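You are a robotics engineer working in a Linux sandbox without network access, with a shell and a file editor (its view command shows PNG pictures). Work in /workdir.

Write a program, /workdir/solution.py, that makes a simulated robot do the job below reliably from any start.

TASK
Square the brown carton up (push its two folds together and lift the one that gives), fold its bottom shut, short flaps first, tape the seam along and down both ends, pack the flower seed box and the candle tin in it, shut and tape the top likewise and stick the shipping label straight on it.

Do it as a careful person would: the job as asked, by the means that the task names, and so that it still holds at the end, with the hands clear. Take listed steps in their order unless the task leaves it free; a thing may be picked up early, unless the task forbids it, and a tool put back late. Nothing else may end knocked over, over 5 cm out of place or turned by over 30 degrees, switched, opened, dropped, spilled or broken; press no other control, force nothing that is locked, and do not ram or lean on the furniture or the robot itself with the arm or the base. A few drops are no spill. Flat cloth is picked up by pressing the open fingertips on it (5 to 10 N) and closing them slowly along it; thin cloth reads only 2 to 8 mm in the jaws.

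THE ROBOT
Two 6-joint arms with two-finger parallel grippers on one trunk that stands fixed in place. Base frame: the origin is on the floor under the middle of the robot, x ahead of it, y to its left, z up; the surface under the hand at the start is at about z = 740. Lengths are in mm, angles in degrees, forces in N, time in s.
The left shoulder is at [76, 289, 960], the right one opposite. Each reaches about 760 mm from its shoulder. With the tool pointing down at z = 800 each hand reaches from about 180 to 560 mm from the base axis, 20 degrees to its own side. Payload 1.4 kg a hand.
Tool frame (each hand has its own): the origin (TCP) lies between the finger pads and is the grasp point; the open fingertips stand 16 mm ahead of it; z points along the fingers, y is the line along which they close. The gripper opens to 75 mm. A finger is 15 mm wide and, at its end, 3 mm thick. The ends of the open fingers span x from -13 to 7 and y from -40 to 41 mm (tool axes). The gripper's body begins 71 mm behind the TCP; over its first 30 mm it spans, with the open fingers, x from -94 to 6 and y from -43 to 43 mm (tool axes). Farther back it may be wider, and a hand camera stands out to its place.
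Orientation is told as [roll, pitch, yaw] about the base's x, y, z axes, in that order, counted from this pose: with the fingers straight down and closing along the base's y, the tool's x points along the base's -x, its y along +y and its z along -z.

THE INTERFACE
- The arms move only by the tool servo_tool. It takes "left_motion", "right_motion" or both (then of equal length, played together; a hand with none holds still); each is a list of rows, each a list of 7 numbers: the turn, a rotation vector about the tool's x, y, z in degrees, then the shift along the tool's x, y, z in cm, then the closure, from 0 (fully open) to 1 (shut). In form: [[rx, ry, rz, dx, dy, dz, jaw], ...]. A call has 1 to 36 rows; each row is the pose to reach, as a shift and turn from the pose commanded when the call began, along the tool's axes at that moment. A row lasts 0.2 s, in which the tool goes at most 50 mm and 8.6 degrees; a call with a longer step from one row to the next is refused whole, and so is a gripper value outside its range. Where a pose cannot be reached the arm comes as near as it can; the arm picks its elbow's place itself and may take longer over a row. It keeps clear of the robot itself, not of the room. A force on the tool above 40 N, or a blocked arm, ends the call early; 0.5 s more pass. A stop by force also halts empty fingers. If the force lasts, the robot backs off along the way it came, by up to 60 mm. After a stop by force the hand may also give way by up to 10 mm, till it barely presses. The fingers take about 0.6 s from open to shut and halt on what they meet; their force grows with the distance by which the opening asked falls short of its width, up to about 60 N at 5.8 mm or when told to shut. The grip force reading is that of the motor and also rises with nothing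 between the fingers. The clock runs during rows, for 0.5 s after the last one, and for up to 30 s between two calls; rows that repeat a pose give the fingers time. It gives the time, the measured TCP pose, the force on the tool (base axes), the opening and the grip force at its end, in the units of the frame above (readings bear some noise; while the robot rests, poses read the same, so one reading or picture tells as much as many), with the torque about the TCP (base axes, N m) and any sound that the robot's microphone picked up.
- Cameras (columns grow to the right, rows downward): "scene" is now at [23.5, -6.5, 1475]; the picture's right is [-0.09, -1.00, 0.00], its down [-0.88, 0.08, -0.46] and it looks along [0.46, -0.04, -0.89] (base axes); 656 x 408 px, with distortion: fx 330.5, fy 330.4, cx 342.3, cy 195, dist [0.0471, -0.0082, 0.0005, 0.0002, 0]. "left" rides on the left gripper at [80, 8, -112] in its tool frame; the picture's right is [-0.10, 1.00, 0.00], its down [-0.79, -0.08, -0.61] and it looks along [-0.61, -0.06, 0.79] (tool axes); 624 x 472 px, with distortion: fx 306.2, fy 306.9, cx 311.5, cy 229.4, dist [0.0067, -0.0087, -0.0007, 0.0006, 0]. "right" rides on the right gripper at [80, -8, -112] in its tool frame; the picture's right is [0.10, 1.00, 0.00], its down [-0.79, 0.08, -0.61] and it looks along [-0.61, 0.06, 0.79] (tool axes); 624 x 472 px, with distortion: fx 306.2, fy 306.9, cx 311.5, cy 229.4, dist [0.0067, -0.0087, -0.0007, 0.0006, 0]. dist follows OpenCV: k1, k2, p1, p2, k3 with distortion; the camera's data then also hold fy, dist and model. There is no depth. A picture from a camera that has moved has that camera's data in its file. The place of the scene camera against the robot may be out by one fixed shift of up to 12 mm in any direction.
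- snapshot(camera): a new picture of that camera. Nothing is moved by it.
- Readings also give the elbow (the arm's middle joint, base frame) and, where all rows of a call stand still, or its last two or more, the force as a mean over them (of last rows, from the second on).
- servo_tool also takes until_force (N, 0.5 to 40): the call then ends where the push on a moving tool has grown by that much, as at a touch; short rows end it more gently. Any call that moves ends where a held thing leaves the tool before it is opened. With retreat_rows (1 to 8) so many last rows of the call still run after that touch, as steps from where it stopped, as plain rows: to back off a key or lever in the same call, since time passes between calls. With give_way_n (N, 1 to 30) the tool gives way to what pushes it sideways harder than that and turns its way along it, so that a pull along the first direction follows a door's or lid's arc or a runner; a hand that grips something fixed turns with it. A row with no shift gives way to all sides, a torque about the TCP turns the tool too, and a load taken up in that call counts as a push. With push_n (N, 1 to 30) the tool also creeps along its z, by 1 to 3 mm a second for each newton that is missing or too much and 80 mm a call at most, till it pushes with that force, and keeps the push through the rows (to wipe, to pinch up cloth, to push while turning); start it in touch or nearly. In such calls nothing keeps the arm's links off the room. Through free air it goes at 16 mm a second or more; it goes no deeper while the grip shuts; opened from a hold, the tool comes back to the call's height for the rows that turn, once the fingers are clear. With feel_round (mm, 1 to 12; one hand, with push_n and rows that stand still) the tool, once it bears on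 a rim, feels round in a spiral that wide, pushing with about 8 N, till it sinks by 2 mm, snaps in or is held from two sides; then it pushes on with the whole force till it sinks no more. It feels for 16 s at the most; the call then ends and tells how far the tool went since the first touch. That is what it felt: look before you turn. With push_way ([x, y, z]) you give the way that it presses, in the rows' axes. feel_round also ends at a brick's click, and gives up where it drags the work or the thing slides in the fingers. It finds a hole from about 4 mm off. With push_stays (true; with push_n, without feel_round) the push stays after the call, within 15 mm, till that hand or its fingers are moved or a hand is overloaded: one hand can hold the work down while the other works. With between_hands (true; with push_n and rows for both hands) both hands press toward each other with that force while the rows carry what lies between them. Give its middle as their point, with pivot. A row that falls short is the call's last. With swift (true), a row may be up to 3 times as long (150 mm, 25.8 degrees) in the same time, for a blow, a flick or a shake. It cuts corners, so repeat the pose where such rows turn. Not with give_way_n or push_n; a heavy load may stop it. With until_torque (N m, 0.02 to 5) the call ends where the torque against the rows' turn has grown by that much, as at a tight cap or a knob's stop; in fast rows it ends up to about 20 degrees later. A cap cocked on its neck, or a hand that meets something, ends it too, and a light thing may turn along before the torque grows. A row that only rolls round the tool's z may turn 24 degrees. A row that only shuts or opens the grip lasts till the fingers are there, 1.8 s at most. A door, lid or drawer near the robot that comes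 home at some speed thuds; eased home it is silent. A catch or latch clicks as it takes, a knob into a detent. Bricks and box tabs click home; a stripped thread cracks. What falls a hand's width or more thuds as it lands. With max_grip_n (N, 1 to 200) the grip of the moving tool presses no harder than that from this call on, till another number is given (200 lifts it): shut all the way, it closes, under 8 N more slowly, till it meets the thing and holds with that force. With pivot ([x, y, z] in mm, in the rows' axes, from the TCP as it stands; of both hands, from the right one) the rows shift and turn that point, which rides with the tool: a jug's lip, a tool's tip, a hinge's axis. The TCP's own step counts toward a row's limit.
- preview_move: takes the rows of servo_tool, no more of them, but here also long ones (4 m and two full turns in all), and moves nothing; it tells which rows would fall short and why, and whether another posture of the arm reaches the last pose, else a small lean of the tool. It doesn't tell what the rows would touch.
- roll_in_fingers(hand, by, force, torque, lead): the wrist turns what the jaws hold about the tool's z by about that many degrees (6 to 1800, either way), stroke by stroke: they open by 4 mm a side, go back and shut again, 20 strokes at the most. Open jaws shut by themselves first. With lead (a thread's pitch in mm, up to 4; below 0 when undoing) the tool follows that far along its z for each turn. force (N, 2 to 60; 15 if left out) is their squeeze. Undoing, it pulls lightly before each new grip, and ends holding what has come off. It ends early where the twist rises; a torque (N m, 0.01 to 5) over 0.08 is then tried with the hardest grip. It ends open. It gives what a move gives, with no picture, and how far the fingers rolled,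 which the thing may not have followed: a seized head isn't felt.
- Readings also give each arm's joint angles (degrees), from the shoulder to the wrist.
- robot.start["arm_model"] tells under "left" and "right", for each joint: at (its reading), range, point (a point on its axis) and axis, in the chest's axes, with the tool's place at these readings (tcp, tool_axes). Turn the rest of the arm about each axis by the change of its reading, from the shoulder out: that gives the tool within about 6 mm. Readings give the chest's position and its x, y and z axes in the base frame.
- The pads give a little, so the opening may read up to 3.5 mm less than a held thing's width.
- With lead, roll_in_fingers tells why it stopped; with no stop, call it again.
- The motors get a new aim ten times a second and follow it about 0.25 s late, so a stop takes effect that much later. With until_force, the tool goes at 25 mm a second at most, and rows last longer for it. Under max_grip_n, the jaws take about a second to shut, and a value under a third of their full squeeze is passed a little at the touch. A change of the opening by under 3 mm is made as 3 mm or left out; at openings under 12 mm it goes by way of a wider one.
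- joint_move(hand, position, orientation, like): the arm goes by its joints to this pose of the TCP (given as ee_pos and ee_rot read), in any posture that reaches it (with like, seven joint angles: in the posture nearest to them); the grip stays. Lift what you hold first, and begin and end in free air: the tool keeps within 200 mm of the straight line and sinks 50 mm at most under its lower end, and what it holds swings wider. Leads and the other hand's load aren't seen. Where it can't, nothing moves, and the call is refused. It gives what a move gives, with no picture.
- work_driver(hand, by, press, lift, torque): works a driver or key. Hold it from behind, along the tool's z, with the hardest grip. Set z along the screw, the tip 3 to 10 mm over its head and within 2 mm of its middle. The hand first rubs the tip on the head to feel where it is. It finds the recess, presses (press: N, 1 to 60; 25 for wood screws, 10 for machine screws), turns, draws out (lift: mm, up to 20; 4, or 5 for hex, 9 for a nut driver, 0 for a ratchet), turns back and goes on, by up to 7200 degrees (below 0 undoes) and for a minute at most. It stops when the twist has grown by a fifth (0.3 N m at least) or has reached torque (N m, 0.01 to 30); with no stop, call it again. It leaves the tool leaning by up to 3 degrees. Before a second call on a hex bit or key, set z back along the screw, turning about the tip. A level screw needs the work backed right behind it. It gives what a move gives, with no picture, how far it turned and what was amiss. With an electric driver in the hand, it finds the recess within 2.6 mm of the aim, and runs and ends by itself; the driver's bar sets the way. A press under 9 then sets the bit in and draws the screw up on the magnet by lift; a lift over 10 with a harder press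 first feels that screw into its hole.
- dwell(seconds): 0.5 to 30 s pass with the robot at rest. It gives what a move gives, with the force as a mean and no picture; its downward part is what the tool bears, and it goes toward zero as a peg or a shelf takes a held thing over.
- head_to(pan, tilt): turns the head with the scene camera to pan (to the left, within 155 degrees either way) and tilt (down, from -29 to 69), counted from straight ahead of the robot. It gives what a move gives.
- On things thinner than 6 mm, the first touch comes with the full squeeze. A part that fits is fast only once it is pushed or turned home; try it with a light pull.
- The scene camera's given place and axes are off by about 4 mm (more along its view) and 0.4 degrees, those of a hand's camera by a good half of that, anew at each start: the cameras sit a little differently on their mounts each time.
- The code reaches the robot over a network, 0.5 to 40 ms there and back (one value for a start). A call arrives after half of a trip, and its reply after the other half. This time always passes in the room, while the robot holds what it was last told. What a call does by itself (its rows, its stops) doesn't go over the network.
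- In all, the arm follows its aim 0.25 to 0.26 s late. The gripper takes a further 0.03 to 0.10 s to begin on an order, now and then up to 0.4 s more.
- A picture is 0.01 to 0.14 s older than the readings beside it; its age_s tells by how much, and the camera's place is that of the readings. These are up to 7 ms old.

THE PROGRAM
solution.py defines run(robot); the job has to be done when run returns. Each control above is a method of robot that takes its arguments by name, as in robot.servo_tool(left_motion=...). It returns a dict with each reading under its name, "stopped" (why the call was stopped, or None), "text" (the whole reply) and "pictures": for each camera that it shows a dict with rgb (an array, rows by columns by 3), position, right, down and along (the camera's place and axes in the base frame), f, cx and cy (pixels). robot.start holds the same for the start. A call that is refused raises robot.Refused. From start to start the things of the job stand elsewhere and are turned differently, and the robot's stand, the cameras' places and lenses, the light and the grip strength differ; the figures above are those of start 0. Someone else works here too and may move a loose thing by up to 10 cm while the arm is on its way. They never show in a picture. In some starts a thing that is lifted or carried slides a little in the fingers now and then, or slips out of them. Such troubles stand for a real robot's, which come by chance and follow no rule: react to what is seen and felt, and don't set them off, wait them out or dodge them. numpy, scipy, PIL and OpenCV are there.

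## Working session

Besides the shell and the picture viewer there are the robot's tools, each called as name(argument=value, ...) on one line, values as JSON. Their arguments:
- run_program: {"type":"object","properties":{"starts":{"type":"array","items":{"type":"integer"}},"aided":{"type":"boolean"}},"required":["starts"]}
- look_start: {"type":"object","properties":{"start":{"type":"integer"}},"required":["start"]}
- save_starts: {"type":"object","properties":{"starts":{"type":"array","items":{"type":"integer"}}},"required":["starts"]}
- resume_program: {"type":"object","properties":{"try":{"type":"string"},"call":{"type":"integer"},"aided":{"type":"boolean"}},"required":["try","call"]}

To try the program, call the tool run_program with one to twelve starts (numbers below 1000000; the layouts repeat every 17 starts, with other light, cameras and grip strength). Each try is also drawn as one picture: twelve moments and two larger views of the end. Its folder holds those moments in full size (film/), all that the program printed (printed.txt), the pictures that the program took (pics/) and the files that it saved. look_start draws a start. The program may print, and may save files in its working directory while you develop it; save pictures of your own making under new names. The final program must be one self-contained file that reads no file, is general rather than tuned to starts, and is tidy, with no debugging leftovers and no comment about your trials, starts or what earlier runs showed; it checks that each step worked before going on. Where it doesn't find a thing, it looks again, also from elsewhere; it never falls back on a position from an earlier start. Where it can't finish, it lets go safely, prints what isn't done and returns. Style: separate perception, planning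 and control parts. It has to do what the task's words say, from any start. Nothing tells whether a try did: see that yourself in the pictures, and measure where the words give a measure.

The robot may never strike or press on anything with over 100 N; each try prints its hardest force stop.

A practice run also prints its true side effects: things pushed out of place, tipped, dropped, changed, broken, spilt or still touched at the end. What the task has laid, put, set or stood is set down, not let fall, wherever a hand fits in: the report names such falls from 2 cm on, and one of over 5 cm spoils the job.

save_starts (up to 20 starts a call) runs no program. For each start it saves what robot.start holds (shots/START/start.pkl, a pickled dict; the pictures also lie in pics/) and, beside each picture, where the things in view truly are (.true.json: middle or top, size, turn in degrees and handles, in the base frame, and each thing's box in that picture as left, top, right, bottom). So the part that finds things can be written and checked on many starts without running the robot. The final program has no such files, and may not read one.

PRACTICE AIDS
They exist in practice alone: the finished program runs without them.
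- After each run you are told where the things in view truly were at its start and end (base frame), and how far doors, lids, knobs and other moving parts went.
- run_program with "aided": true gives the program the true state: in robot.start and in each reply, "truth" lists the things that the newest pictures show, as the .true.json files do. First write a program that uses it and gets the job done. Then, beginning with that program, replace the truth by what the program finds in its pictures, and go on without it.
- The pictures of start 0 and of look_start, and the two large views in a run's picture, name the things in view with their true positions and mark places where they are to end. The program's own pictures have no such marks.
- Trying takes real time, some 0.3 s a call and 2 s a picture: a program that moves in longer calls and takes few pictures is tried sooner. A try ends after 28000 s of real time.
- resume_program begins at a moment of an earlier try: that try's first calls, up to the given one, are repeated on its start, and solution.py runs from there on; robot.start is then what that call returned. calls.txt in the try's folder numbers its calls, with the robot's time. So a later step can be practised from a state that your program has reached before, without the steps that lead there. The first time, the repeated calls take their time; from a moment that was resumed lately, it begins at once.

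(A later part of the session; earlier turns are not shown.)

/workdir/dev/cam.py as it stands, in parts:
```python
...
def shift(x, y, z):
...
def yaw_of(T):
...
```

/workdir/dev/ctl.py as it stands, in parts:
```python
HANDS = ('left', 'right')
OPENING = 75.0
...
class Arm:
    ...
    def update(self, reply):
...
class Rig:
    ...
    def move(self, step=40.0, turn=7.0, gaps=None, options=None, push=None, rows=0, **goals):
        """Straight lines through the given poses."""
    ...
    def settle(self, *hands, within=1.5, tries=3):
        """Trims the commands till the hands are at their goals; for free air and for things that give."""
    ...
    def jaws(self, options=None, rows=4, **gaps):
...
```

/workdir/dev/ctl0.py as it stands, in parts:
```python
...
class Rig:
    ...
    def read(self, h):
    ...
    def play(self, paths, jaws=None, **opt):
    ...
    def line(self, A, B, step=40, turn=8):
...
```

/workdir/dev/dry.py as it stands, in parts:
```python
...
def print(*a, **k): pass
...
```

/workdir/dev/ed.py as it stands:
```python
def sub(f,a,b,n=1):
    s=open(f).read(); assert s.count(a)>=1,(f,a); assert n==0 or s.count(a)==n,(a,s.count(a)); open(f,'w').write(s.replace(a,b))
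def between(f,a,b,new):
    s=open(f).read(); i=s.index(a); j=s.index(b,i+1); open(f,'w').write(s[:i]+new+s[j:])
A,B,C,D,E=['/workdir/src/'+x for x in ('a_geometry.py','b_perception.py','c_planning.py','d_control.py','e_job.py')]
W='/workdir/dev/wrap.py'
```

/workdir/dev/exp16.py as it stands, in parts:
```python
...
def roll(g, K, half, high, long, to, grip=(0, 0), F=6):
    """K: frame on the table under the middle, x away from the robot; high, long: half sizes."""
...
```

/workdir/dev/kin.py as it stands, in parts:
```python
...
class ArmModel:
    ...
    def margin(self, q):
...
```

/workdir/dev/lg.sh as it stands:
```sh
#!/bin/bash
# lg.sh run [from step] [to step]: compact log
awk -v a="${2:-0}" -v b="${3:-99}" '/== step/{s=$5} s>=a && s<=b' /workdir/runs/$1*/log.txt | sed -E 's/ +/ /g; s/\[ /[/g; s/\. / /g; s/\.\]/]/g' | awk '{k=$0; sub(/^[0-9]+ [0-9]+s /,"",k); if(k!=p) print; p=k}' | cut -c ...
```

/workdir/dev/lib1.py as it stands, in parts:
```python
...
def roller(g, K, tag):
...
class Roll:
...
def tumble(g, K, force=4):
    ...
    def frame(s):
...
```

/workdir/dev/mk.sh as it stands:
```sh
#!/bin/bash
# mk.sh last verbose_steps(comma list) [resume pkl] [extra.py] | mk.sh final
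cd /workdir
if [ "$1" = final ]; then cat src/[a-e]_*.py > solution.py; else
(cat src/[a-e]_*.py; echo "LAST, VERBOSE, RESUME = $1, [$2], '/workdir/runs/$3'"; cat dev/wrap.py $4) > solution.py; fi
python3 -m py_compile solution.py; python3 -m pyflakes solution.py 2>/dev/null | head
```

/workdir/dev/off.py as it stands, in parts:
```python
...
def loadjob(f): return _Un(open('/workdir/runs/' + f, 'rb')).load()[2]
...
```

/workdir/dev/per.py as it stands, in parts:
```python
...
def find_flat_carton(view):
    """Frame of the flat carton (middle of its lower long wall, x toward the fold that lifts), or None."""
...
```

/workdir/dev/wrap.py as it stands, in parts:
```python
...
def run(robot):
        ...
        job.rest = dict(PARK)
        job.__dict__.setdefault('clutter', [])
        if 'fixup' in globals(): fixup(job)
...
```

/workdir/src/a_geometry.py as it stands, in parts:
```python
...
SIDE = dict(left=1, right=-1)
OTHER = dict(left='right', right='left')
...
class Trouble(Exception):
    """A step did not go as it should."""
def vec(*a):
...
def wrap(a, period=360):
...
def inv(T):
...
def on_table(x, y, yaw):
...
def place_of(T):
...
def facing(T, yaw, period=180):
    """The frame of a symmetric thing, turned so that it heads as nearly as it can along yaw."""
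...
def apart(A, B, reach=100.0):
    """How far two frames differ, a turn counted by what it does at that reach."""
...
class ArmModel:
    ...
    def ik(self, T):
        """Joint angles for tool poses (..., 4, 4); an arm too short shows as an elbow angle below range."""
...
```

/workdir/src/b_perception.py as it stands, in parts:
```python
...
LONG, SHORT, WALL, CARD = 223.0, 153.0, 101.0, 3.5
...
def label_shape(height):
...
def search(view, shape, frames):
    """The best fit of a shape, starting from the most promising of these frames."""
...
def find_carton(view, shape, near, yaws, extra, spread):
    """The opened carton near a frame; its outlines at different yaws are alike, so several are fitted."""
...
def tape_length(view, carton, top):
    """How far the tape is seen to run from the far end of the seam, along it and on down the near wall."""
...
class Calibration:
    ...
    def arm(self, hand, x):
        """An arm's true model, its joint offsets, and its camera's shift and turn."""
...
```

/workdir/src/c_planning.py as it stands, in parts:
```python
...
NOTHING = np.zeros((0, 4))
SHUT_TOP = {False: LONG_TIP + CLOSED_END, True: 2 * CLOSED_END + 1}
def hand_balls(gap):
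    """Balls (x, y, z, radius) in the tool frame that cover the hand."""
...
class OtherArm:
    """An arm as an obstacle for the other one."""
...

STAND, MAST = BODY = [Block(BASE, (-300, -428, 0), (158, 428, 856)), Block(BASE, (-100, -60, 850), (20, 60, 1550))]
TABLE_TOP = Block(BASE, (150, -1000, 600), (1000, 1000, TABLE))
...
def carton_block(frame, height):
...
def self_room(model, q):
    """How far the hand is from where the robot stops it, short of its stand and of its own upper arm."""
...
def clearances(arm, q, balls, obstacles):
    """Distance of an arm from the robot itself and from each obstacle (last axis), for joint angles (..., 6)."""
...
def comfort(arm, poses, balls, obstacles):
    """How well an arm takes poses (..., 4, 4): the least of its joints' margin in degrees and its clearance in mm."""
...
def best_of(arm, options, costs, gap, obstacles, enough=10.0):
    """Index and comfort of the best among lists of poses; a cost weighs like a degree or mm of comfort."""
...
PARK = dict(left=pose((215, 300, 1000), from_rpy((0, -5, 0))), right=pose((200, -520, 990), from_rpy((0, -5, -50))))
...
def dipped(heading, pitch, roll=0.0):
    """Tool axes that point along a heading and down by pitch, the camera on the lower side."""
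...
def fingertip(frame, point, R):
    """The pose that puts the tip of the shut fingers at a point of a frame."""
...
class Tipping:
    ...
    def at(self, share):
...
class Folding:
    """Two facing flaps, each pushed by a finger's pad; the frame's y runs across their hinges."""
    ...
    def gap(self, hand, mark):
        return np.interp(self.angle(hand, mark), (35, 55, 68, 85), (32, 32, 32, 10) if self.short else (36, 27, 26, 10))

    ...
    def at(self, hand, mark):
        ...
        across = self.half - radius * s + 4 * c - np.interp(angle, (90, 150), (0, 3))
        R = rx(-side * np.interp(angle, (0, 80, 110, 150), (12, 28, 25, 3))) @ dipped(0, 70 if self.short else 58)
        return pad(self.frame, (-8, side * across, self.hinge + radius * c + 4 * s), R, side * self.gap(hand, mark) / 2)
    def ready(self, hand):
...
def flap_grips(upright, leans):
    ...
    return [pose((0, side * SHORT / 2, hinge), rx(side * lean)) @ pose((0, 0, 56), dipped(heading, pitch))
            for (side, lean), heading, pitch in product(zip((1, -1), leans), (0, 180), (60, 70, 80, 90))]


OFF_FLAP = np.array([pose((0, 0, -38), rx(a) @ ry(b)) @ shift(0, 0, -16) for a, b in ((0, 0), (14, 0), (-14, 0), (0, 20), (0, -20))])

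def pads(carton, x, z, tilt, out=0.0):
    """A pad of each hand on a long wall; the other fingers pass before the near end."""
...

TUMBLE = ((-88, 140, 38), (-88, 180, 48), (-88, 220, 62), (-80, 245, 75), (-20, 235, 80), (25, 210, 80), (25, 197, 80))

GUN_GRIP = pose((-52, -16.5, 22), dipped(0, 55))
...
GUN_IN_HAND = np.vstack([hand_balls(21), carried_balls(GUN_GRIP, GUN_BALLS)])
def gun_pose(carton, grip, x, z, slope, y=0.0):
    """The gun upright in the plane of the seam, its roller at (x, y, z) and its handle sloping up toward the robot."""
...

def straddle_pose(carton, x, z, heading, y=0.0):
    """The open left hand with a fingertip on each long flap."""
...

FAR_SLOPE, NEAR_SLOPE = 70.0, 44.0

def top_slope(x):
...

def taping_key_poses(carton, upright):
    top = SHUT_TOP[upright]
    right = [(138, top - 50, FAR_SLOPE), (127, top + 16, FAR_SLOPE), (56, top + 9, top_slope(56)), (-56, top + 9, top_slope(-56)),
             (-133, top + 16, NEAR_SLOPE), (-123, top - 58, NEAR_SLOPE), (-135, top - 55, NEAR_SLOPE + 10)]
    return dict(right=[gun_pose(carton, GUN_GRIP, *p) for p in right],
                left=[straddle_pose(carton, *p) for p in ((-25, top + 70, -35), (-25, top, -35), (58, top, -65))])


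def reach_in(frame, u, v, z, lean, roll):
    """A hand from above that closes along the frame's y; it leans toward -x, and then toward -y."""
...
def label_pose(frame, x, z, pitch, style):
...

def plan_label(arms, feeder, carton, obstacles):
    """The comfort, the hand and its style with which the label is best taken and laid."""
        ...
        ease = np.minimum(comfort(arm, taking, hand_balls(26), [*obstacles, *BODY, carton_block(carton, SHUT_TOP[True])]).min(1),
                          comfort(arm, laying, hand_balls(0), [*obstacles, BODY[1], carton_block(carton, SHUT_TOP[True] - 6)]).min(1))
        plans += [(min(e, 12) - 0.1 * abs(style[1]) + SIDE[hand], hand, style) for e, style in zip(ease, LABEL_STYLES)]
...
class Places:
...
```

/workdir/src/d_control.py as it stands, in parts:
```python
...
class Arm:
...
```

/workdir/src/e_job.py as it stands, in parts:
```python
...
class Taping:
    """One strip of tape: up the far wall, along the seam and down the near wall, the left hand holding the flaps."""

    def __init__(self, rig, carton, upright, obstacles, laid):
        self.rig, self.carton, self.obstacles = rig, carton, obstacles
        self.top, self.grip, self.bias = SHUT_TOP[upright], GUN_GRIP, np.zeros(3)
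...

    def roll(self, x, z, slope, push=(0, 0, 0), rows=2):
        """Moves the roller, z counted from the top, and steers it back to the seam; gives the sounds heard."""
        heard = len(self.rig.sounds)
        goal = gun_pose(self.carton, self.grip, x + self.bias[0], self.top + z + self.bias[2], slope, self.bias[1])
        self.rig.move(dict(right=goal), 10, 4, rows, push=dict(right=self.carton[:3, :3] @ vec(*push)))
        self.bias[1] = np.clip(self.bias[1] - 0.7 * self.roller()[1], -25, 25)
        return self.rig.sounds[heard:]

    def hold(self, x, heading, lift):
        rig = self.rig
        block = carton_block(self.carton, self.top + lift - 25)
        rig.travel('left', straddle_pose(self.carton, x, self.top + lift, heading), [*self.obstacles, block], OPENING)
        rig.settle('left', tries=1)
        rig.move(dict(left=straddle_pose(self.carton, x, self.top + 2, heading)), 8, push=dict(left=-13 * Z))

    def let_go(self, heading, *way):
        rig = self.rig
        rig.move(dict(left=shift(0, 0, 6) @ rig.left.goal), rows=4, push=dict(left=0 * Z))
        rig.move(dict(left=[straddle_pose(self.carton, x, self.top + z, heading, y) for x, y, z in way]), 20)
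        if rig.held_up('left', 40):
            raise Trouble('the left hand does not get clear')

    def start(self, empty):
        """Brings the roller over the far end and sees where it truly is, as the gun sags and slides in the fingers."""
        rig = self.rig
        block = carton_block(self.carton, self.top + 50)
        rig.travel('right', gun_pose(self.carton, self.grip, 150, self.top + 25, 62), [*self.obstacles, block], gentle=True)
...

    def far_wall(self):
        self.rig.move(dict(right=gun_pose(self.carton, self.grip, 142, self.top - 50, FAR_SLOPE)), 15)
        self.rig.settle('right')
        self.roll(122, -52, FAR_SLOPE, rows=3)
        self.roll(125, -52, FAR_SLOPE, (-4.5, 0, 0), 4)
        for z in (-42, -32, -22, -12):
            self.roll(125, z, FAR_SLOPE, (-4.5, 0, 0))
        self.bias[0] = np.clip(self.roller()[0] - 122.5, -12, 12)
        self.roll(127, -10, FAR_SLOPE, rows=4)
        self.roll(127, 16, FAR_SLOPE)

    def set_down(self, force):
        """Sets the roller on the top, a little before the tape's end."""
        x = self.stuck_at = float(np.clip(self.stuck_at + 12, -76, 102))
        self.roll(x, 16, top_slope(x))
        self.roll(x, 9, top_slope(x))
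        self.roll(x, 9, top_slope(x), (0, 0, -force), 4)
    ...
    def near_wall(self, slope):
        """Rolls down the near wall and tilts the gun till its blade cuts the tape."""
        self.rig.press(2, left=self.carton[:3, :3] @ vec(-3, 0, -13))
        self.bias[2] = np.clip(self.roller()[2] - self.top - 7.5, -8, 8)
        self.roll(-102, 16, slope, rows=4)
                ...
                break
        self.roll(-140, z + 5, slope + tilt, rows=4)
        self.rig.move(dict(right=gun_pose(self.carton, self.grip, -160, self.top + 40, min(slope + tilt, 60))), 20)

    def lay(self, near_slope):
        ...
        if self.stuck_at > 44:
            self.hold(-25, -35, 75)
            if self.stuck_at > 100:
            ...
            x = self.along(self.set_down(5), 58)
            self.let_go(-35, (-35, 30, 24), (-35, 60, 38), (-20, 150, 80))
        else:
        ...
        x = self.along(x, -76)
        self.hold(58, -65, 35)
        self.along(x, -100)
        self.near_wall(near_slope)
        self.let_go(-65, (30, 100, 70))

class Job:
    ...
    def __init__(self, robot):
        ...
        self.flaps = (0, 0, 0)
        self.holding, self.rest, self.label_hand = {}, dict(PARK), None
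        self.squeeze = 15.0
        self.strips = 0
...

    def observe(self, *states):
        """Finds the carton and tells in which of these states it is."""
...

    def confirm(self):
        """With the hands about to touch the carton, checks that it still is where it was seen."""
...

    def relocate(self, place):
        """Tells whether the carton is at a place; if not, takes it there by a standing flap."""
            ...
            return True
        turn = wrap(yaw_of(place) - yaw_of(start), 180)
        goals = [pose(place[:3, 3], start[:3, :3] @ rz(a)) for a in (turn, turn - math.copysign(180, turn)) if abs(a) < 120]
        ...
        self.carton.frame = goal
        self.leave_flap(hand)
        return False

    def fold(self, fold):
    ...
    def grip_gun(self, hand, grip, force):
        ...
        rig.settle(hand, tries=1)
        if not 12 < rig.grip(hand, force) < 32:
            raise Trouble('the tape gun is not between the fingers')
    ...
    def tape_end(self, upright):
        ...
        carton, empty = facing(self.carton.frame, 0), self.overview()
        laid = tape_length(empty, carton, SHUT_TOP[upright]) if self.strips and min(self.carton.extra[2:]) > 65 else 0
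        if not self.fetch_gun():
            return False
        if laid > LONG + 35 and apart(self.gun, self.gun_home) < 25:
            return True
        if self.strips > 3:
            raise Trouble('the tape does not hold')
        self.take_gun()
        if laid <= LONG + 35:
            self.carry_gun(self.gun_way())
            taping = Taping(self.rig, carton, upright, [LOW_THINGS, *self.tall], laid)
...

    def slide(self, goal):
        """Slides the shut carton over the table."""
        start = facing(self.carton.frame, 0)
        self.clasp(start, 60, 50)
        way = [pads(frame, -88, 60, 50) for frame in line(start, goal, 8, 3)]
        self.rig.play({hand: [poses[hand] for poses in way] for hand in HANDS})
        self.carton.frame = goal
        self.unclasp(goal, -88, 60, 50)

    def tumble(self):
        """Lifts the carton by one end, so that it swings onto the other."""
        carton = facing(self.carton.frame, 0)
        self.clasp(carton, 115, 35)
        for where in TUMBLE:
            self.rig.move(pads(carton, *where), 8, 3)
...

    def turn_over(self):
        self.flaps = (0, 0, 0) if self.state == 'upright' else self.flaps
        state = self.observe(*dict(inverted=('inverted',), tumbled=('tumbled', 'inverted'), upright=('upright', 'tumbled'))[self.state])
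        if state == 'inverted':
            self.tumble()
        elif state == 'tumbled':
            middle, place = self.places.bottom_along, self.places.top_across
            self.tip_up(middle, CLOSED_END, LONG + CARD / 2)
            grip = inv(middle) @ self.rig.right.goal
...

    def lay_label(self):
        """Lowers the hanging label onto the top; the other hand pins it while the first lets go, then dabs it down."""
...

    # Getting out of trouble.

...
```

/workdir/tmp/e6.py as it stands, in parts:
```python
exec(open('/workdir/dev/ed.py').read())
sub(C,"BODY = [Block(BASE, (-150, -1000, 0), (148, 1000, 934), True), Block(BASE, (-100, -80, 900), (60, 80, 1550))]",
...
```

```bash
cd /workdir && cat > tmp/e.py <<'E'
exec(open('/workdir/dev/ed.py').read())
between(C,'def straddle_pose(','FAR_SLOPE, NEAR_SLOPE','''def straddle_pose(carton, hold, x, y, z):
    """The open left hand with a fingertip on each long flap; a hold is a place on the seam, a heading and a pitch."""
    return fingertip(carton, (hold[0] + x, y, z), dipped(*hold[1:]))


FIRST_HOLD, SECOND_HOLD = (-32, -35, 46), (58, -65, 40)
''')
between(C,'def taping_key_poses(','def reach_in','''def taping_key_poses(carton, upright):
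    top = SHUT_TOP[upright]
    right = [(142, -50, FAR_SLOPE), (127, 16, FAR_SLOPE), (56, 9, top_slope(56)), (-56, 9, top_slope(-56)), (-133, 16, NEAR_SLOPE),
             (-133, -17, NEAR_SLOPE), (-123, -60, NEAR_SLOPE), (-140, -55, NEAR_SLOPE + 8)]
    return dict(right=[gun_pose(carton, GUN_GRIP, x, top + z, slope) for x, z, slope in right],
                left=[straddle_pose(carton, hold, 0, 0, top + z) for hold, z in ((FIRST_HOLD, 70), (FIRST_HOLD, 0), (SECOND_HOLD, 0))])


''')
between(E,'    def roll(self','    def start(self','''    def roll(self, x, z, slope, push=(0, 0, 0), rows=2):
        """Moves the roller, z counted from the top, and steers it back to the seam; gives the sounds heard."""
        rig, heard = self.rig, len(self.rig.sounds)
        goals = dict(right=gun_pose(self.carton, self.grip, x + self.bias[0], self.top + z + self.bias[2], slope, self.bias[1]))
        if rig.left.push.any():
            goals['left'] = rig.left.goal
        pushes = dict(right=vec(*push), left=vec(-0.7 * push[0], 0, -self.HOLDING))
        rig.move(goals, 10, 4, rows, push={hand: self.carton[:3, :3] @ force for hand, force in pushes.items()})
        self.bias[1] = np.clip(self.bias[1] - 0.7 * self.roller()[1], -25, 25)
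        return rig.sounds[heard:]

    def hold(self, hold, lift):
        rig = self.rig
        block = carton_block(self.carton, self.top + lift - 25)
        rig.travel('left', straddle_pose(self.carton, hold, 0, 0, self.top + lift), [*self.obstacles, block], OPENING)
        rig.settle('left', tries=1)
        rig.move(dict(left=straddle_pose(self.carton, hold, 0, 0, self.top + 2)), 8, push=dict(left=-self.HOLDING * Z))

    def let_go(self, hold, *way):
        rig = self.rig
        rig.move(dict(left=shift(0, 0, 6) @ rig.left.goal), rows=4, push=dict(left=0 * Z))
        rig.move(dict(left=[straddle_pose(self.carton, hold, x, y, self.top + z) for x, y, z in way]), 20)
        if rig.held_up('left', 40):
            raise Trouble('the left hand does not get clear')

''')
sub(E,'''the left hand holding the flaps."""

''','''the left hand holding the flaps."""
    HOLDING = 13.0

''')
between(E,'    def far_wall(self','    def set_down','''    def far_wall(self):
        """Presses the tape's end on the far wall and rolls up; again and harder if no tape is heard to come off."""
        for force in (4.5, 6, 7.5):
            self.rig.move(dict(right=gun_pose(self.carton, self.grip, 142 + self.bias[0], self.top - 50, FAR_SLOPE)), 15)
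            self.rig.settle('right')
            self.roll(122, -52, FAR_SLOPE, rows=3)
            heard = self.roll(125, -52, FAR_SLOPE, (-force, 0, 0), 4)
            for z in (-42, -32, -22, -12):
                heard += self.roll(125, z, FAR_SLOPE, (-force, 0, 0))
            self.bias[0] = np.clip(self.roller()[0] - 122.5, -20, 12)
            if 'rip' in heard + self.roll(127, -10, FAR_SLOPE, rows=4):
                self.roll(127, 16, FAR_SLOPE)
                return
        raise Trouble('the tape does not stick to the far wall')

''')
sub(E,'''        self.rig.press(2, left=self.carton[:3, :3] @ vec(-3, 0, -13))
''','')
sub(E,'self.hold(-25, -35, 75)','self.hold(FIRST_HOLD, 75)')
sub(E,'self.let_go(-35, (-35, 30, 24), (-35, 60, 38), (-20, 150, 80))','self.let_go(FIRST_HOLD, (-6, 30, 21), (-6, 60, 35), (10, 150, 80))')
sub(E,'self.hold(58, -65, 35)','self.hold(SECOND_HOLD, 35)')
sub(E,'self.let_go(-65, (30, 100, 70))','self.let_go(SECOND_HOLD, (-28, 100, 70))')
sub(E,'if not 12 < rig.grip(hand, force) < 32:','if not 12 < rig.grip(hand, force) < 36:')
sub(C,"STAND, MAST = BODY = [","STAND, MAST = BODY = [")
sub(C,"[*obstacles, BODY[1], carton_block","[*obstacles, MAST, carton_block")
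sub(C,"TUMBLE = ((-88, 140, 38),","TUMBLE = ((-88, 115, 35), (-88, 140, 38),")
sub(E,'''        self.clasp(carton, 115, 35)
        for where in TUMBLE:''','''        self.clasp(carton, *TUMBLE[0][1:])
        for where in TUMBLE[1:]:''')
E
python3 tmp/e.py; cat > tmp/t.py <<'E'
exec(open('/workdir/dev/off.py').read())
job=loadjob('081_start50/state15.pkl'); r=job.rig.right
for up,pl in ((False,(420,-130,0)),(True,(420,-110,12)),(True,(440,-110,8)),(True,(430,-110,0))):
    Cn=on_table(*pl); top=SHUT_TOP[up]; print(up,pl)
    for x,z,s in ((-133,16,44),(-133,-17,44),(-123,-60,44),(-123,-60,40),(-123,-60,52),(-123,-60,60),(-123,-60,68),(-140,-55,44),(-140,-55,52),(-140,-55,60),(-160,40,44),(-160,40,52),(-150,30,44),(-150,30,36),(-150,0,44),(-150,0,52)):
        T=gun_pose(Cn,GUN_GRIP,x,top+z,s); q=r.model.ik(T)
        print((x,z,s),f'm{r.model.margin(q-r.offset):.0f} s{self_room(r.told,q-r.offset):.0f}',end='; ')
    print()
E
python3 tmp/t.py
```

```text
False (420, -130, 0)
(-133, 16, 44) m14 s79; (-133, -17, 44) m14 s57; (-123, -60, 44) m13 s26; (-123, -60, 40) m10 s10; (-123, -60, 52) m17 s58; (-123, -60, 60) m18 s86; (-123, -60, 68) m19 s110; (-140, -55, 44) m13 s21; (-140, -55, 52) m15 s52; (-140, -55, 60) m17 s77; (-160, 40, 44) m9 s87; (-160, 40, 52) m13 s109; (-150, 30, 44) m11 s83; (-150, 30, 36) m8 s60; (-150, 0, 44) m11 s60; (-150, 0, 52) m14 s83; 
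True (420, -110, 12)
(-133, 16, 44) m22 s31; (-133, -17, 44) m18 s20; (-123, -60, 44) m10 s12; (-123, -60, 40) m6 s-2; (-123, -60, 52) m18 s44; (-123, -60, 60) m27 s70; (-123, -60, 68) m31 s97; (-140, -55, 44) m10 s-3; (-140, -55, 52) m17 s29; (-140, -55, 60) m25 s55; (-160, 40, 44) m7 s23; (-160, 40, 52) m13 s48; (-150, 30, 44) m16 s25; (-150, 30, 36) m5 s1; (-150, 0, 44) m21 s11; (-150, 0, 52) m25 s35; 
True (440, -110, 8)
(-133, 16, 44) m20 s46; (-133, -17, 44) m13 s26; (-123, -60, 44) m5 s20; (-123, -60, 40) m-0 s6; (-123, -60, 52) m14 s52; (-123, -60, 60) m24 s85; (-123, -60, 68) m32 s110; (-140, -55, 44) m4 s5; (-140, -55, 52) m13 s37; (-140, -55, 60) m23 s71; (-160, 40, 44) m25 s40; (-160, 40, 52) m29 s65; (-150, 30, 44) m23 s41; (-150, 30, 36) m15 s12; (-150, 0, 44) m16 s23; (-150, 0, 52) m24 s52; 
True (430, -110, 0)
(-133, 16, 44) m7 s33; (-133, -17, 44) m5 s10; (-123, -60, 44) m-4 s-0; (-123, -60, 40) m-8 s-13; (-123, -60, 52) m4 s30; (-123, -60, 60) m10 s62; (-123, -60, 68) m11 s95; (-140, -55, 44) m-4 s-13; (-140, -55, 52) m4 s17; (-140, -55, 60) m9 s49; (-160, 40, 44) m2 s41; (-160, 40, 52) m4 s69; (-150, 30, 44) m4 s36; (-150, 30, 36) m1 s7; (-150, 0, 44) m4 s12; (-150, 0, 52) m6 s42; 
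```

```bash
cd /workdir && cat > tmp/e.py <<'E'
exec(open('/workdir/dev/ed.py').read())
sub(E,'''        self.roll(-140, z + 5, slope + tilt, rows=4)
        self.rig.move(dict(right=gun_pose(self.carton, self.grip, -160, self.top + 40, min(slope + tilt, 60))), 20)
''','''        slope = np.clip(slope + tilt, NEAR_SLOPE + 8, 60)
        self.roll(-140, z + 5, slope, rows=4)
        self.rig.move(dict(right=gun_pose(self.carton, self.grip, -150 + self.bias[0], self.top + 35, slope)), 20)
''')
sub(C,'''(35, 55, 68, 85), (32, 32, 32, 10) if self.short else (36, 27, 26, 10))''','''(35, 50, 68, 85), (42, 42, 38, 10) if self.short else (42, 36, 26, 10))''')
sub(C,'''np.interp(angle, (0, 80, 110, 150), (12, 28, 25, 3))''','''np.interp(angle, (0, 40, 60, 88, 110, 150), (18, 42, 42, 28, 25, 3))''')
E
python3 tmp/e.py; cat > tmp/t.py <<'E'
exec(open('/workdir/dev/off.py').read())
for run in sys.argv[1:]:
    job=loadjob(run+'/state3.pkl'); t=time.time()
    job.__dict__.setdefault('clutter',[])
    P=Places(job.rig.arm,job.table,job.fixtures(),job.items)
    ks=('flat', 'bottom_across', 'bottom_along', 'top_across', 'top_along')
    f=lambda P:[place_of(getattr(P,k)).round().astype(int).tolist() for k in ks]
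    print(run,f(job.places),'\n   ->',f(P),round(time.time()-t))
    out=[]
    for k,short,up in (('bottom_across',1,0),('bottom_along',0,0),('top_across',1,1),('top_along',0,1)):
        fo=Folding(getattr(P,k),short,up)
        out.append([int(comfort(job.rig.arm[h],np.array([fo.ready(h)]+[fo.at(h,a) for a in np.arange(-12,fo.end,5)]),hand_balls(30),job.fixtures()).min()) for h in HANDS])
    for k,up in (('bottom_along',False),('top_along',True)):
        kp=taping_key_poses(getattr(P,k),up)
        out.append(comfort(job.rig.right,np.array(kp['right']),GUN_IN_HAND,job.fixtures()).round().astype(int).tolist())
    out.append([int(comfort(job.rig.arm[h],np.array([pads(P.bottom_along,*p)[h] for p in TUMBLE]),hand_balls(75),job.fixtures()).min()) for h in HANDS])
    print('   ',out)
E
python3 tmp/t.py 081_start44 081_start47 081_start48 081_start49 081_start50 081_start53
```

```text
081_start44 [[405, -95, -85], [400, -125, -90], [420, -130, 0], [385, -70, -90], [420, -110, 12]] 
   -> [[405, -95, -85], [400, -125, -90], [430, -130, 0], [385, -70, -90], [430, -110, 12]] 12
    [[18, 25], [17, 27], [28, 31], [25, 30], [15, 10, 24, 24, 19, 19, 14, 19], [12, 9, 24, 25, 20, 19, 11, 19], [11, 15]]
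081_start47 [[395, -175, -90], [400, -145, -90], [420, -150, 0], [365, -70, -82], [430, -160, 8]] 
   -> [[395, -175, -90], [400, -145, -90], [430, -150, 0], [365, -70, -82], [440, -160, 8]] 12
    [[17, 26], [15, 28], [29, 32], [20, 31], [16, 11, 24, 28, 26, 24, 15, 23], [13, 10, 24, 27, 16, 6, 11, 19], [10, 15]]
081_start48 [[435, -115, -90], [400, -125, -90], [420, -130, 0], [385, -70, -90], [430, -130, 8]] 
   -> [[435, -115, -90], [400, -125, -90], [430, -130, 0], [385, -70, -90], [430, -110, 12]] 11
    [[18, 26], [17, 28], [28, 32], [25, 31], [16, 11, 24, 25, 20, 20, 13, 21], [13, 10, 24, 25, 21, 17, 11, 19], [12, 15]]
081_start49 [[395, -115, -95], [400, -125, -90], [420, -130, 0], [385, -60, -90], [420, -110, 12]] 
   -> [[395, -115, -95], [400, -125, -90], [430, -130, 0], [385, -60, -90], [430, -110, 12]] 9
    [[17, 25], [16, 28], [28, 32], [24, 30], [16, 11, 24, 22, 16, 16, 13, 17], [13, 10, 24, 30, 24, 15, 11, 18], [10, 13]]
081_start50 [[395, -185, -95], [390, -145, -90], [410, -150, 0], [375, -70, -82], [420, -150, 8]] 
   -> [[395, -185, -95], [390, -145, -90], [420, -140, 0], [375, -70, -82], [430, -110, 16]] 12
    [[17, 25], [17, 28], [29, 31], [24, 30], [17, 13, 25, 25, 21, 21, 12, 22], [2, 2, 22, 25, 18, 16, 13, 25], [4, 4]]
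081_start53 [[405, -115, -90], [400, -125, -90], [420, -130, 0], [385, -60, -90], [420, -110, 12]] 
   -> [[405, -115, -90], [400, -125, -90], [430, -130, 0], [385, -60, -90], [430, -90, 16]] 12
    [[17, 27], [16, 29], [28, 34], [25, 31], [19, 15, 26, 25, 18, 16, 14, 20], [15, 12, 25, 25, 21, 12, 11, 20], [12, 11]]
```

```bash
cd /workdir && dev/lg.sh 081_start54 16 16 | head -24; cat > tmp/t.py <<'E'
exec(open('/workdir/dev/off.py').read())
for run in ('081_start54','081_start53','081_start50','081_start39','077_start26','077_start28','077_start29','074_start24','074_start25','074_start22'):
    job=loadjob(run+'/state16.pkl'); job.__dict__.setdefault('clutter',[])
    place=job.room_for_label(); e,hand,style=plan_label(job.rig.arm,job.feeder,place,job.tall)
    spot=label_spot(place,hand); over=spot@shift(-49,0,0); a=job.rig.arm[hand]; o=job.rig.arm[OTHER[hand]]
    ob=OtherArm(a.model,a.model.ik(label_pose(over,0,17,30,style)),1,NOTHING)
    print(run,place_of(place).round(),round(e),hand,style,end=' ')
    for h,p in ((70,62),(70,50),(90,62),(90,50),(55,62),(55,50),(110,55)):
        T=fingertip(spot,(35,0,40),dipped(h*SIDE[hand],p)); q=o.model.ik(T)
        print((h,p),int(clearances(o,q,hand_balls(0),[ob])[1]),int(comfort(o,T,hand_balls(0),job.tall)),end='; ')
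    print()
E
python3 tmp/t.py
```

```text
1071 1112s == step 16 stick the label on
1071 1112s find carton [419.6 -171.6 5.5] [92 92 81 86] q0.96
1071 1112s find shipping label [581.7 -19.3 0.9] [] q0.84 true [577 -19 -89]
1077 1127s refit q0.78 d7
1077 1127s approach right shipping label [587.8 -19.2 0.2]
1079 1128s label [577.6 -19.9 0.5] z 4.8
1085 1134s grip right 0.4
1090 1146s pic BT=90 FB=90 FT=90 LB=90 LT=90 RT=90 w=89 c[430, -247, 792] y-174 t90
1090 1146s find carton [419.4 -171.4 5.6] [92 86 81 85] q0.96
1097 1155s pic BT=90 FB=90 FT=90 LB=90 LT=90 RT=90 w=89 c[430, -247, 792] y-174 t90
1100 1158s SHORT left hand would fall short: row 14 (row 14: the arm can't take that pose from this posture; short by 12.0 mm and 1.0 degrees; another posture of the arm reaches the last 
1102 1158s !! trouble: the left arm has no free way
1109 1168s pic FT=90 RT=90 w=89 c[432, -247, 792] y-174 t90
1109 1168s find carton [421.8 -171.2 5.4] [92 89 80 86] q0.69
1109 1168s !! end [1109, 1168.5]
081_start54 [ 420. -171.    5.] 10 left (1, -24) (70, 62) 63 26; (70, 50) 61 29; (90, 62) 65 23; (90, 50) 64 24; (55, 62) 61 28; (55, 50) 53 32; (110, 55) 65 9; 
081_start53 [ 413. -115.   15.] 11 left (1, -12) (70, 62) 62 26; (70, 50) 57 29; (90, 62) 64 23; (90, 50) 64 24; (55, 62) 52 27; (55, 50) 44 32; (110, 55) 59 10; 
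081_start50 [ 420. -149.    9.] 8 right (-1, -12) (70, 62) 45 -4; (70, 50) 51 12; (90, 62) 45 -5; (90, 50) 61 7; (55, 62) 36 -3; (55, 50) 18 12; (110, 55) 44 -5; 
081_start39 [420.  -0.   9.] 8 right (-1, 24) (70, 62) 63 17; (70, 50) 61 24; (90, 62) 65 14; (90, 50) 64 21; (55, 62) 61 18; (55, 50) 53 25; (110, 55) 65 12; 
077_start26 [ 421. -110.   13.] 13 left (1, 0) (70, 62) 58 24; (70, 50) 53 27; (90, 62) 45 20; (90, 50) 52 22; (55, 62) 41 25; (55, 50) 29 30; (110, 55) 22 8; 
077_start28 [ 422. -109.   13.] 13 left (1, 0) (70, 62) 57 21; (70, 50) 53 25; (90, 62) 39 18; (90, 50) 46 19; (55, 62) 41 23; (55, 50) 29 28; (110, 55) 12 0; 
077_start29 [ 414. -110.   13.] 10 left (1, -24) (70, 62) 63 23; (70, 50) 61 26; (90, 62) 65 19; (90, 50) 64 21; (55, 62) 61 25; (55, 50) 53 29; (110, 55) 65 5; 
074_start24 [ 412. -113.   13.] 9 right (-1, -12) (70, 62) 60 6; (70, 50) 51 18; (90, 62) 62 0; (90, 50) 61 15; (55, 62) 34 6; (55, 50) 18 18; (110, 55) 64 0; 
074_start25 [ 417. -112.   13.] 13 left (1, 0) (70, 62) 57 23; (70, 50) 53 27; (90, 62) 41 20; (90, 50) 48 21; (55, 62) 41 25; (55, 50) 29 30; (110, 55) 18 6; 
074_start22 [430. -21.   9.] 8 right (1, 24) (70, 62) 62 14; (70, 50) 60 22; (90, 62) 63 10; (90, 50) 63 18; (55, 62) 60 15; (55, 50) 57 23; (110, 55) 63 8; 
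```

```bash
cd /workdir && cat > tmp/e.py <<'E'
exec(open('/workdir/dev/ed.py').read())
sub(C,'''def plan_label(''','''def dab_poses(arm, label, obstacles):
    """A fingertip on each of the points at which the label is pressed down."""
    points = ((35, 0), (10, 0), (-15, 0), (-42, 22), (-42, -22), (45, -22), (45, 22))
    options = np.array([[fingertip(label, (*p, 0), dipped(-70 * SIDE[arm.name], pitch)) for p in points] for pitch in (62, 55, 48)])
    return options[best_of(arm, shift(0, 0, 40) @ options, (0, 1, 2), 0, obstacles)[0]]


def plan_label(''')
between(E,'    def lay_label(self','    # Getting out of trouble','''    def dab(self, hand, label, meanwhile=lambda: None):
        """Presses the label down point by point; something else may be done while the first point is pinned."""
        rig = self.rig
        points = dab_poses(rig.arm[hand], label, self.tall)
        rig.travel(hand, shift(0, 0, 40) @ points[0], self.in_transit(), 0)
        rig.settle(hand)
        for i, point in enumerate(points):
            rig.move({hand: [shift(0, 0, 20) @ point, point]}, 10)
            rig.press(**{hand: -5 * Z})
            if i == 0:
                meanwhile()
            rig.press(2, **{hand: 0 * Z})
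            rig.move({hand: shift(0, 0, 20) @ point}, 12)
        self.label_pressed = True

    def lay_label(self):
        """Lowers the hanging label onto the top; the other hand pins it while the first lets go."""
        rig = self.rig
        hand, style = self.label_hand
        spot = label_spot(self.carton.frame, hand)
        over = spot @ shift(-49, 0, 0)

        def let_go():
            rig.jaws(hand, 14)
            rig.move({hand: [label_pose(over, x, z, 30, style) for x, z in ((-10, 16), (-20, 15), (-35, 18))]}, 5)
            rig.move({hand: shift(-10, 60 * SIDE[hand], 35) @ rig.arm[hand].goal}, 12)
            self.park(hand)

        self.go(hand, label_pose(over, 0, 95, 30, style), gentle=True)
        rig.settle(hand)
        self.confirm()
        rig.move({hand: label_pose(over, 0, 17, 30, style)}, 6)
        rig.arm[hand].carry()
        self.rest, self.label_hand = dict(PARK), None
        self.dab(OTHER[hand], spot, let_go)

    def label(self):
        self.observe('upright')
        carton = facing(self.carton.frame, 0)
        guesses = [carton @ shift(x, y, 0) for x in range(-40, 41, 10) for y in range(-50, 51, 10)]
        stuck = search(self.overview(), label_shape(SHUT_TOP[True]), guesses)
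        x, y, yaw = place_of(inv(carton) @ stuck.frame)
        if stuck.quality < 0.5 or abs(x) > 70 or abs(y) > 60:
            self.lay_label() if self.label_hand else self.take_label()
            return False
        if not self.label_pressed:
            self.dab('left' if stuck.frame[1, 3] > 0 else 'right', carton @ shift(x, y, SHUT_TOP[True]))
            return False
        if abs(wrap(yaw, 180)) > 8:
            print('the label is not straight')
        return True

''')
sub(E,'''        self.holding, self.rest, self.label_hand = {}, dict(PARK), None
''','''        self.holding, self.rest = {}, dict(PARK)
        self.label_hand, self.label_pressed = None, False
''')
between(E,'    def observe(self','    def confirm(self','''    def fit_carton(self, view, state):
        if state == 'flat':
            return find_flat_carton(view)
        shape, extra, spread, _ = self.STATES[state]
        yaws, extra = (range(-120, 60, 12), (90, *self.flaps)) if extra is None else (range(-48, 49, 12), extra)
        return find_carton(view, shape, self.carton.frame, yaws, extra, spread)

    def observe(self, *states):
        """Finds the carton and tells in which of these states it is."""
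        fits = {}

        def finder(view):
            fits.update({state: self.fit_carton(view, state) for state in states})
            return fits[max(states, key=lambda state: fits[state].pixels * (1.01 if state == self.state else 1))]

        self.carton = self.find('carton', finder)
        self.state = next(state for state in states if fits[state] is self.carton)
        return self.state

''')
between(E,'    def turn_over(self','''        if state == 'inverted':
            self.tumble()''','''    def turn_over(self):
        """The carton on its end has nearly the outline of one that is bottom up; the tape on its top tells them apart."""
        if self.state == 'tumbled':
            seam = facing(self.fit_carton(self.overview(), 'inverted').frame, 0)
            self.state = 'inverted' if tape_length(self.overview(), seam, SHUT_TOP[False]) > LONG - 30 else 'tumbled'
        self.flaps = (0, 0, 0) if self.state == 'upright' else (88, 90, 90)
        state = self.observe('upright', 'tumbled') if self.state == 'upright' else self.observe(self.state)
''')
between(E,'    def slide(self','    def tumble(self','''    def slide(self, goal):
        """Slides the carton, its seam toward the robot, over the table."""
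        start = facing(self.carton.frame, 0)
        z, tilt = (70, 60) if self.state == 'upright' else (115, 50)
        self.clasp(start, z, tilt)
        way = [pads(frame, -88, z, tilt) for frame in line(start, goal, 8, 3)]
        self.rig.play({hand: [poses[hand] for poses in way] for hand in HANDS})
        self.carton.frame = goal
        self.unclasp(goal, -88, z, tilt)

''')
between(E,'    def relocate(self','''        turn = wrap(yaw_of(place)''','''    def relocate(self, place, within=22):
        """Tells whether the carton is at a place; if not, takes it there."""
        start = self.carton.frame
        if apart(start, facing(place, yaw_of(start))) < within:
            return True
        self.slide(place) if min(self.leans) > STANDING else self.lead(place)
        return False

    def lead(self, place):
        """Leads the carton over the table by a standing flap."""
        rig, start = self.rig, self.carton.frame
''')
sub(C,'''(0, 180), (60, 70, 80, 90))]


OFF_FLAP''','''(0, 180), (60, 70, 80, 90)) if lean <= STANDING]


STANDING = 20.0
OFF_FLAP''')
between(E,'''        laid = tape_length(empty''','''        if laid > LONG + 35 and''','''        laid = tape_length(empty, carton, SHUT_TOP[upright]) if self.strips and np.mean(self.carton.extra[2:]) > 70 else 0
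        if not self.fetch_gun():
            return False
''')
sub(E,'''            raise Trouble('the tape does not hold')
''','''            raise Trouble('the tape does not hold')
        if laid <= LONG + 35 and not self.relocate(self.places.top_along if upright else self.places.bottom_along, 32):
            return False
''')
E
python3 tmp/e.py; grep -h -B1 "tape length" runs/0[78]*/log.txt | grep -v "^--" | sed -E 's/ +/ /g' | cut -d' ' -f3- | paste - - | sed -E 's/find carton \[[^]]*\] //; s/ q[0-9.]*\ttape length/:/' | tr '\n' ' '; echo; grep -h -A2 "== step 1[05]" runs/0[78]*/log.txt | grep "find carton" | sed -E 's/ +/ /g; s/.*find carton \[[^]]*\] //; s/ q.*//' | tr '\n' ' '; dev/lg.sh 081_start49 10 10 | grep "find carton"
```

```text
[90. 88. 90. 90.]: 67 [93. 87. 90. 91.]: 67 [89. 89. 80. 80.]: 67 [92. 91. 74. 78.]: 67 [91. 85. 81. 78.]: 27 [91. 86. 80. 78.]: 67 [93. 89. 80. 88.]: 67 [89. 88. 83. 87.]: 67 [92. 92. 76. 83.]: 67 [91. 88. 87. 90.]: 67 [92. 88. 79. 89.]: 67 [90. 87. 83. 86.]: 67 [92. 89. 80. 86.]: 67 [90. 86. 83. 82.]: 67 [92. 87. 89. 84.]: 67 [90. 88. 83. 85.]: 67 [91. 89. 79. 82.]: 67 [89. 88. 87. 85.]: 67 [89. 88. 87. 85.]: 67 [89. 88. 86. 91.]: 67 [93. 89. 80. 88.]: 67 [89. 87. 83. 84.]: 67 [93. 88. 78. 85.]: 67 [87. 88. 79. 90.]: 67 [89. 91. 87. 89.]: 67 [90. 88. 75. 73.]: -149 [90. 88. 74. 73.]: -149 [90. 87. 74. 72.]: -149 [90. 87. 75. 73.]: -149 [93. 87. 90. 89.]: 67 [90. 88. 80. 85.]: 67 [94. 91. 83. 81.]: 67 [92. 88. 82. 86.]: 67 [90. 87. 79. 83.]: 7 [90. 88. 80. 83.]: 15 [85. 90. 96. 90.]: 67 [93. 88. 90. 91.]: 67 [91. 88. 84. 81.]: 67 [93. 87. 83. 77.]: 67 [90. 90. 82. 84.]: 67 [89. 86. 85. 86.]: 67 [92. 88. 80. 86.]: 67 
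[90. 85. 54. 56.] [93. 86. 52. 53.] [89. 77. 46. 54.] [92. 86. 46. 50.] [90. 80. 58. 62.] [90. 81. 56. 56.] [93. 90. 46. 53.] [89. 79. 51. 52.] [92. 87. 50. 53.] [90. 80. 56. 61.] [90. 81. 56. 63.] [91. 80. 56. 56.] [92. 87. 49. 54.] [89. 81. 56. 55.] [92. 86. 50. 53.] [90. 81. 55. 54.] [92. 87. 47. 53.] [91. 78. 53. 53.] [91. 87. 50. 51.] [89. 80. 54. 52.] [89. 82. 54. 53.] [93. 87. 49. 55.] [89. 79. 51. 52.] [93. 89. 50. 53.] [88. 82. 55. 55.] [89. 78. 49. 54.] [88. 84. 53. 52.] [90. 79. 50. 55.] [90. 88. 47. 53.] [89. 81. 56. 63.] [90. 77. 51. 53.] [90. 87. 50. 52.] [88. 80. 56. 55.] [89. 82. 53. 53.] [91. 87. 54. 51.] [89. 81. 58. 53.] [89. 87. 50. 52.] [89. 81. 53. 51.] [92. 86. 51. 53.] 378 496s find carton [417.5 -130.6 -0.7] [88 80 56 55] q0.90
544 626s find carton [396.4 -130.2 0.8] [89 87 61 92] q0.92
710 755s find carton [395.4 -139.4 1.7] [89 86 57 94] q0.91
874 883s find carton [285.3 -146.3 0.2] [85 90 96 90] q0.87
```

```bash
cd /workdir && cat > tmp/e.py <<'E'
exec(open('/workdir/dev/ed.py').read())
sub(E,'''        self.flaps = (0, 0, 0) if self.state == 'upright' else (88, 90, 90)
''','')
sub(E,'''tells them apart."""
''','''tells them apart."""
        self.flaps = (0, 0, 0) if self.state == 'upright' else (88, 90, 90)
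''')
sub(E,'''        self.leave_flap(hand)
        return False
''','''        self.leave_flap(hand)
''')
sub(W,"job.__dict__.setdefault('clutter', [])","job.__dict__.setdefault('clutter', []); job.__dict__.setdefault('label_pressed', False)")
E
python3 tmp/e.py; cat dev/x_fold.py dev/x_once.py; dev/mk.sh 8 7 081_start44/state7.pkl dev/x_fold.py
```

```text
_play = Rig.play
def play(g, paths, *a, **k):
    r = _play(g, paths, *a, **k)
    j = JOB[0]
    if j and len(paths) == 2 and j.flaps[0]:
        t = g.robot.snapshot(camera='scene')
        F = inv(facing(j.carton.frame, 0))
        log('PAD', *[(h[0], ints(apply(F @ g.arm[h].pose, (1.5, SIDE[h] * g.arm[h].width / 2, 15.5)) - (0, 0, 102.7)), 'goal', ints(apply(F @ g.arm[h].goal, (1.5, SIDE[h] * g.arm[h].width / 2, 15.5)) - (0, 0, 102.7)), 'ff', ints(g.arm[h].push), 'F', ints(g.robot.forces[h])) for h in HANDS])
    return r
Rig.play = play
JOB = [None]
def attempt(self, step):
    JOB[0] = self
    for _ in range(3):
        if step(): return True
Job.attempt = attempt
def attempt(self, step):
    for _ in range(4):
        if step(): return True
Job.attempt = attempt
```

resume_program(try="081_start44", call=211, aided=true)

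```text
start 44: the program ran to its end; ended at 340 s after 50 calls; force stops 0; side effects: none; picture: runs/083_start44/film.png
truly, at the start (base frame, mm): brown carton middle [335.0, -187.0, 742.0], turned -99.0 degrees; flower seed box middle [255.0, 47.0, 760.0], turned 131.0 degrees; brown carton inside top [291.0, -179.0, 818.0], turned -99.0 degrees; candle tin middle [417.0, 144.0, 761.0], turned 163.0 degrees; shipping label middle [525.0, 116.0, 815.0], turned -76.0 degrees; spare tape roll middle [335.0, 355.0, 764.0], turned -90.0 degrees; brown carton left bottom flap middle [257.0, -138.0, 748.0], turned to 0.0 degrees (shut 90.0, open 0.0); brown carton left wall middle [341.0, -152.0, 748.0], turned to 2.0 degrees (shut 90.0, open 0.0); brown carton front bottom flap middle [248.0, -172.0, 742.0], turned to 0.0 degrees (shut 90.0, open 0.0); brown carton left top flap middle [425.0, -165.0, 748.0], turned to 0.0 degrees (shut 90.0, open 0.0); brown carton front top flap middle [423.0, -201.0, 742.0], turned to 0.0 degrees (shut 90.0, open 0.0); brown carton back bottom flap middle [224.0, -320.0, 751.0], turned to 0.0 degrees (shut 90.0, open 0.0); brown carton back wall middle [312.0, -334.0, 751.0], turned to 178.0 degrees (shut 90.0, open 0.0); brown carton back top flap middle [399.0, -349.0, 751.0], turned to 0.0 degrees (shut 90.0, open 0.0); spare printer roll middle [555.0, 325.0, 780.0], turned -90.0 degrees; label feeder middle [550.0, 122.0, 777.0], turned -76.0 degrees
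truly, at the end (base frame, mm): flower seed box middle [365.0, 240.0, 760.0], turned -179.0 degrees; candle tin middle [263.0, 199.0, 761.0], turned -27.0 degrees; shipping label middle [525.0, 116.0, 815.0], turned -76.0 degrees; spare tape roll middle [335.0, 355.0, 764.0], turned -90.0 degrees; green tape gun middle [450.0, -557.0, 769.0], turned 13.0 degrees; brown carton right bottom flap middle [330.0, -226.0, 819.0], turned to -1.3 degrees (shut 90.0, open 0.0); brown carton left bottom flap middle [331.0, -3.0, 819.0], turned to 1.3 degrees (shut 90.0, open 0.0); spare tape roll middle [415.0, -755.0, 764.0], turned -90.0 degrees; brown carton right wall middle [415.0, -226.0, 819.0], turned to 92.5 degrees (shut 90.0, open 0.0); brown carton left wall middle [416.0, -2.0, 819.0], turned to 92.5 degrees (shut 90.0, open 0.0); spare printer roll middle [555.0, 325.0, 780.0], turned -90.0 degrees; brown carton back bottom flap middle [327.0, -110.0, 895.0], turned to 0.0 degrees (shut 90.0, open 0.0); label feeder middle [550.0, 122.0, 777.0], turned -76.0 degrees
truly, parts that move: brown carton left bottom flap turns from 90 (shut) to 0 (open) degrees: 0 at the start, 0 to 1.8 on the way, 1.3 at the end; brown carton left wall turns from 90 (shut) to 0 (open) degrees: 2 at the start, 2 to 135 on the way, 92.5 at the end; brown carton front bottom flap turns from 90 (shut) to 0 (open) degrees: 0 at the start, 0 to 4.2 on the way, 1.3 at the end; brown carton left top flap turns from 90 (shut) to 0 (open) degrees: 0 at the start, 0 to 12.8 on the way, 1.3 at the end; brown carton front top flap turns from 90 (shut) to 0 (open) degrees: 0 at the start, 0 to 0.6 on the way, 0.6 at the end; brown carton back bottom flap turns from 90 (shut) to 0 (open) degrees: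 0 at the start, 0 to 0 on the way, 0 at the end; brown carton back wall turns from 90 (shut) to 0 (open) degrees: 178 at the start, 45 to 178 on the way, 87.5 at the end; brown carton back top flap turns from 90 (shut) to 0 (open) degrees: 0 at the start, -7.9 to 0 on the way, -1.3 at the end
[7:211] end [261, 339.9]
```

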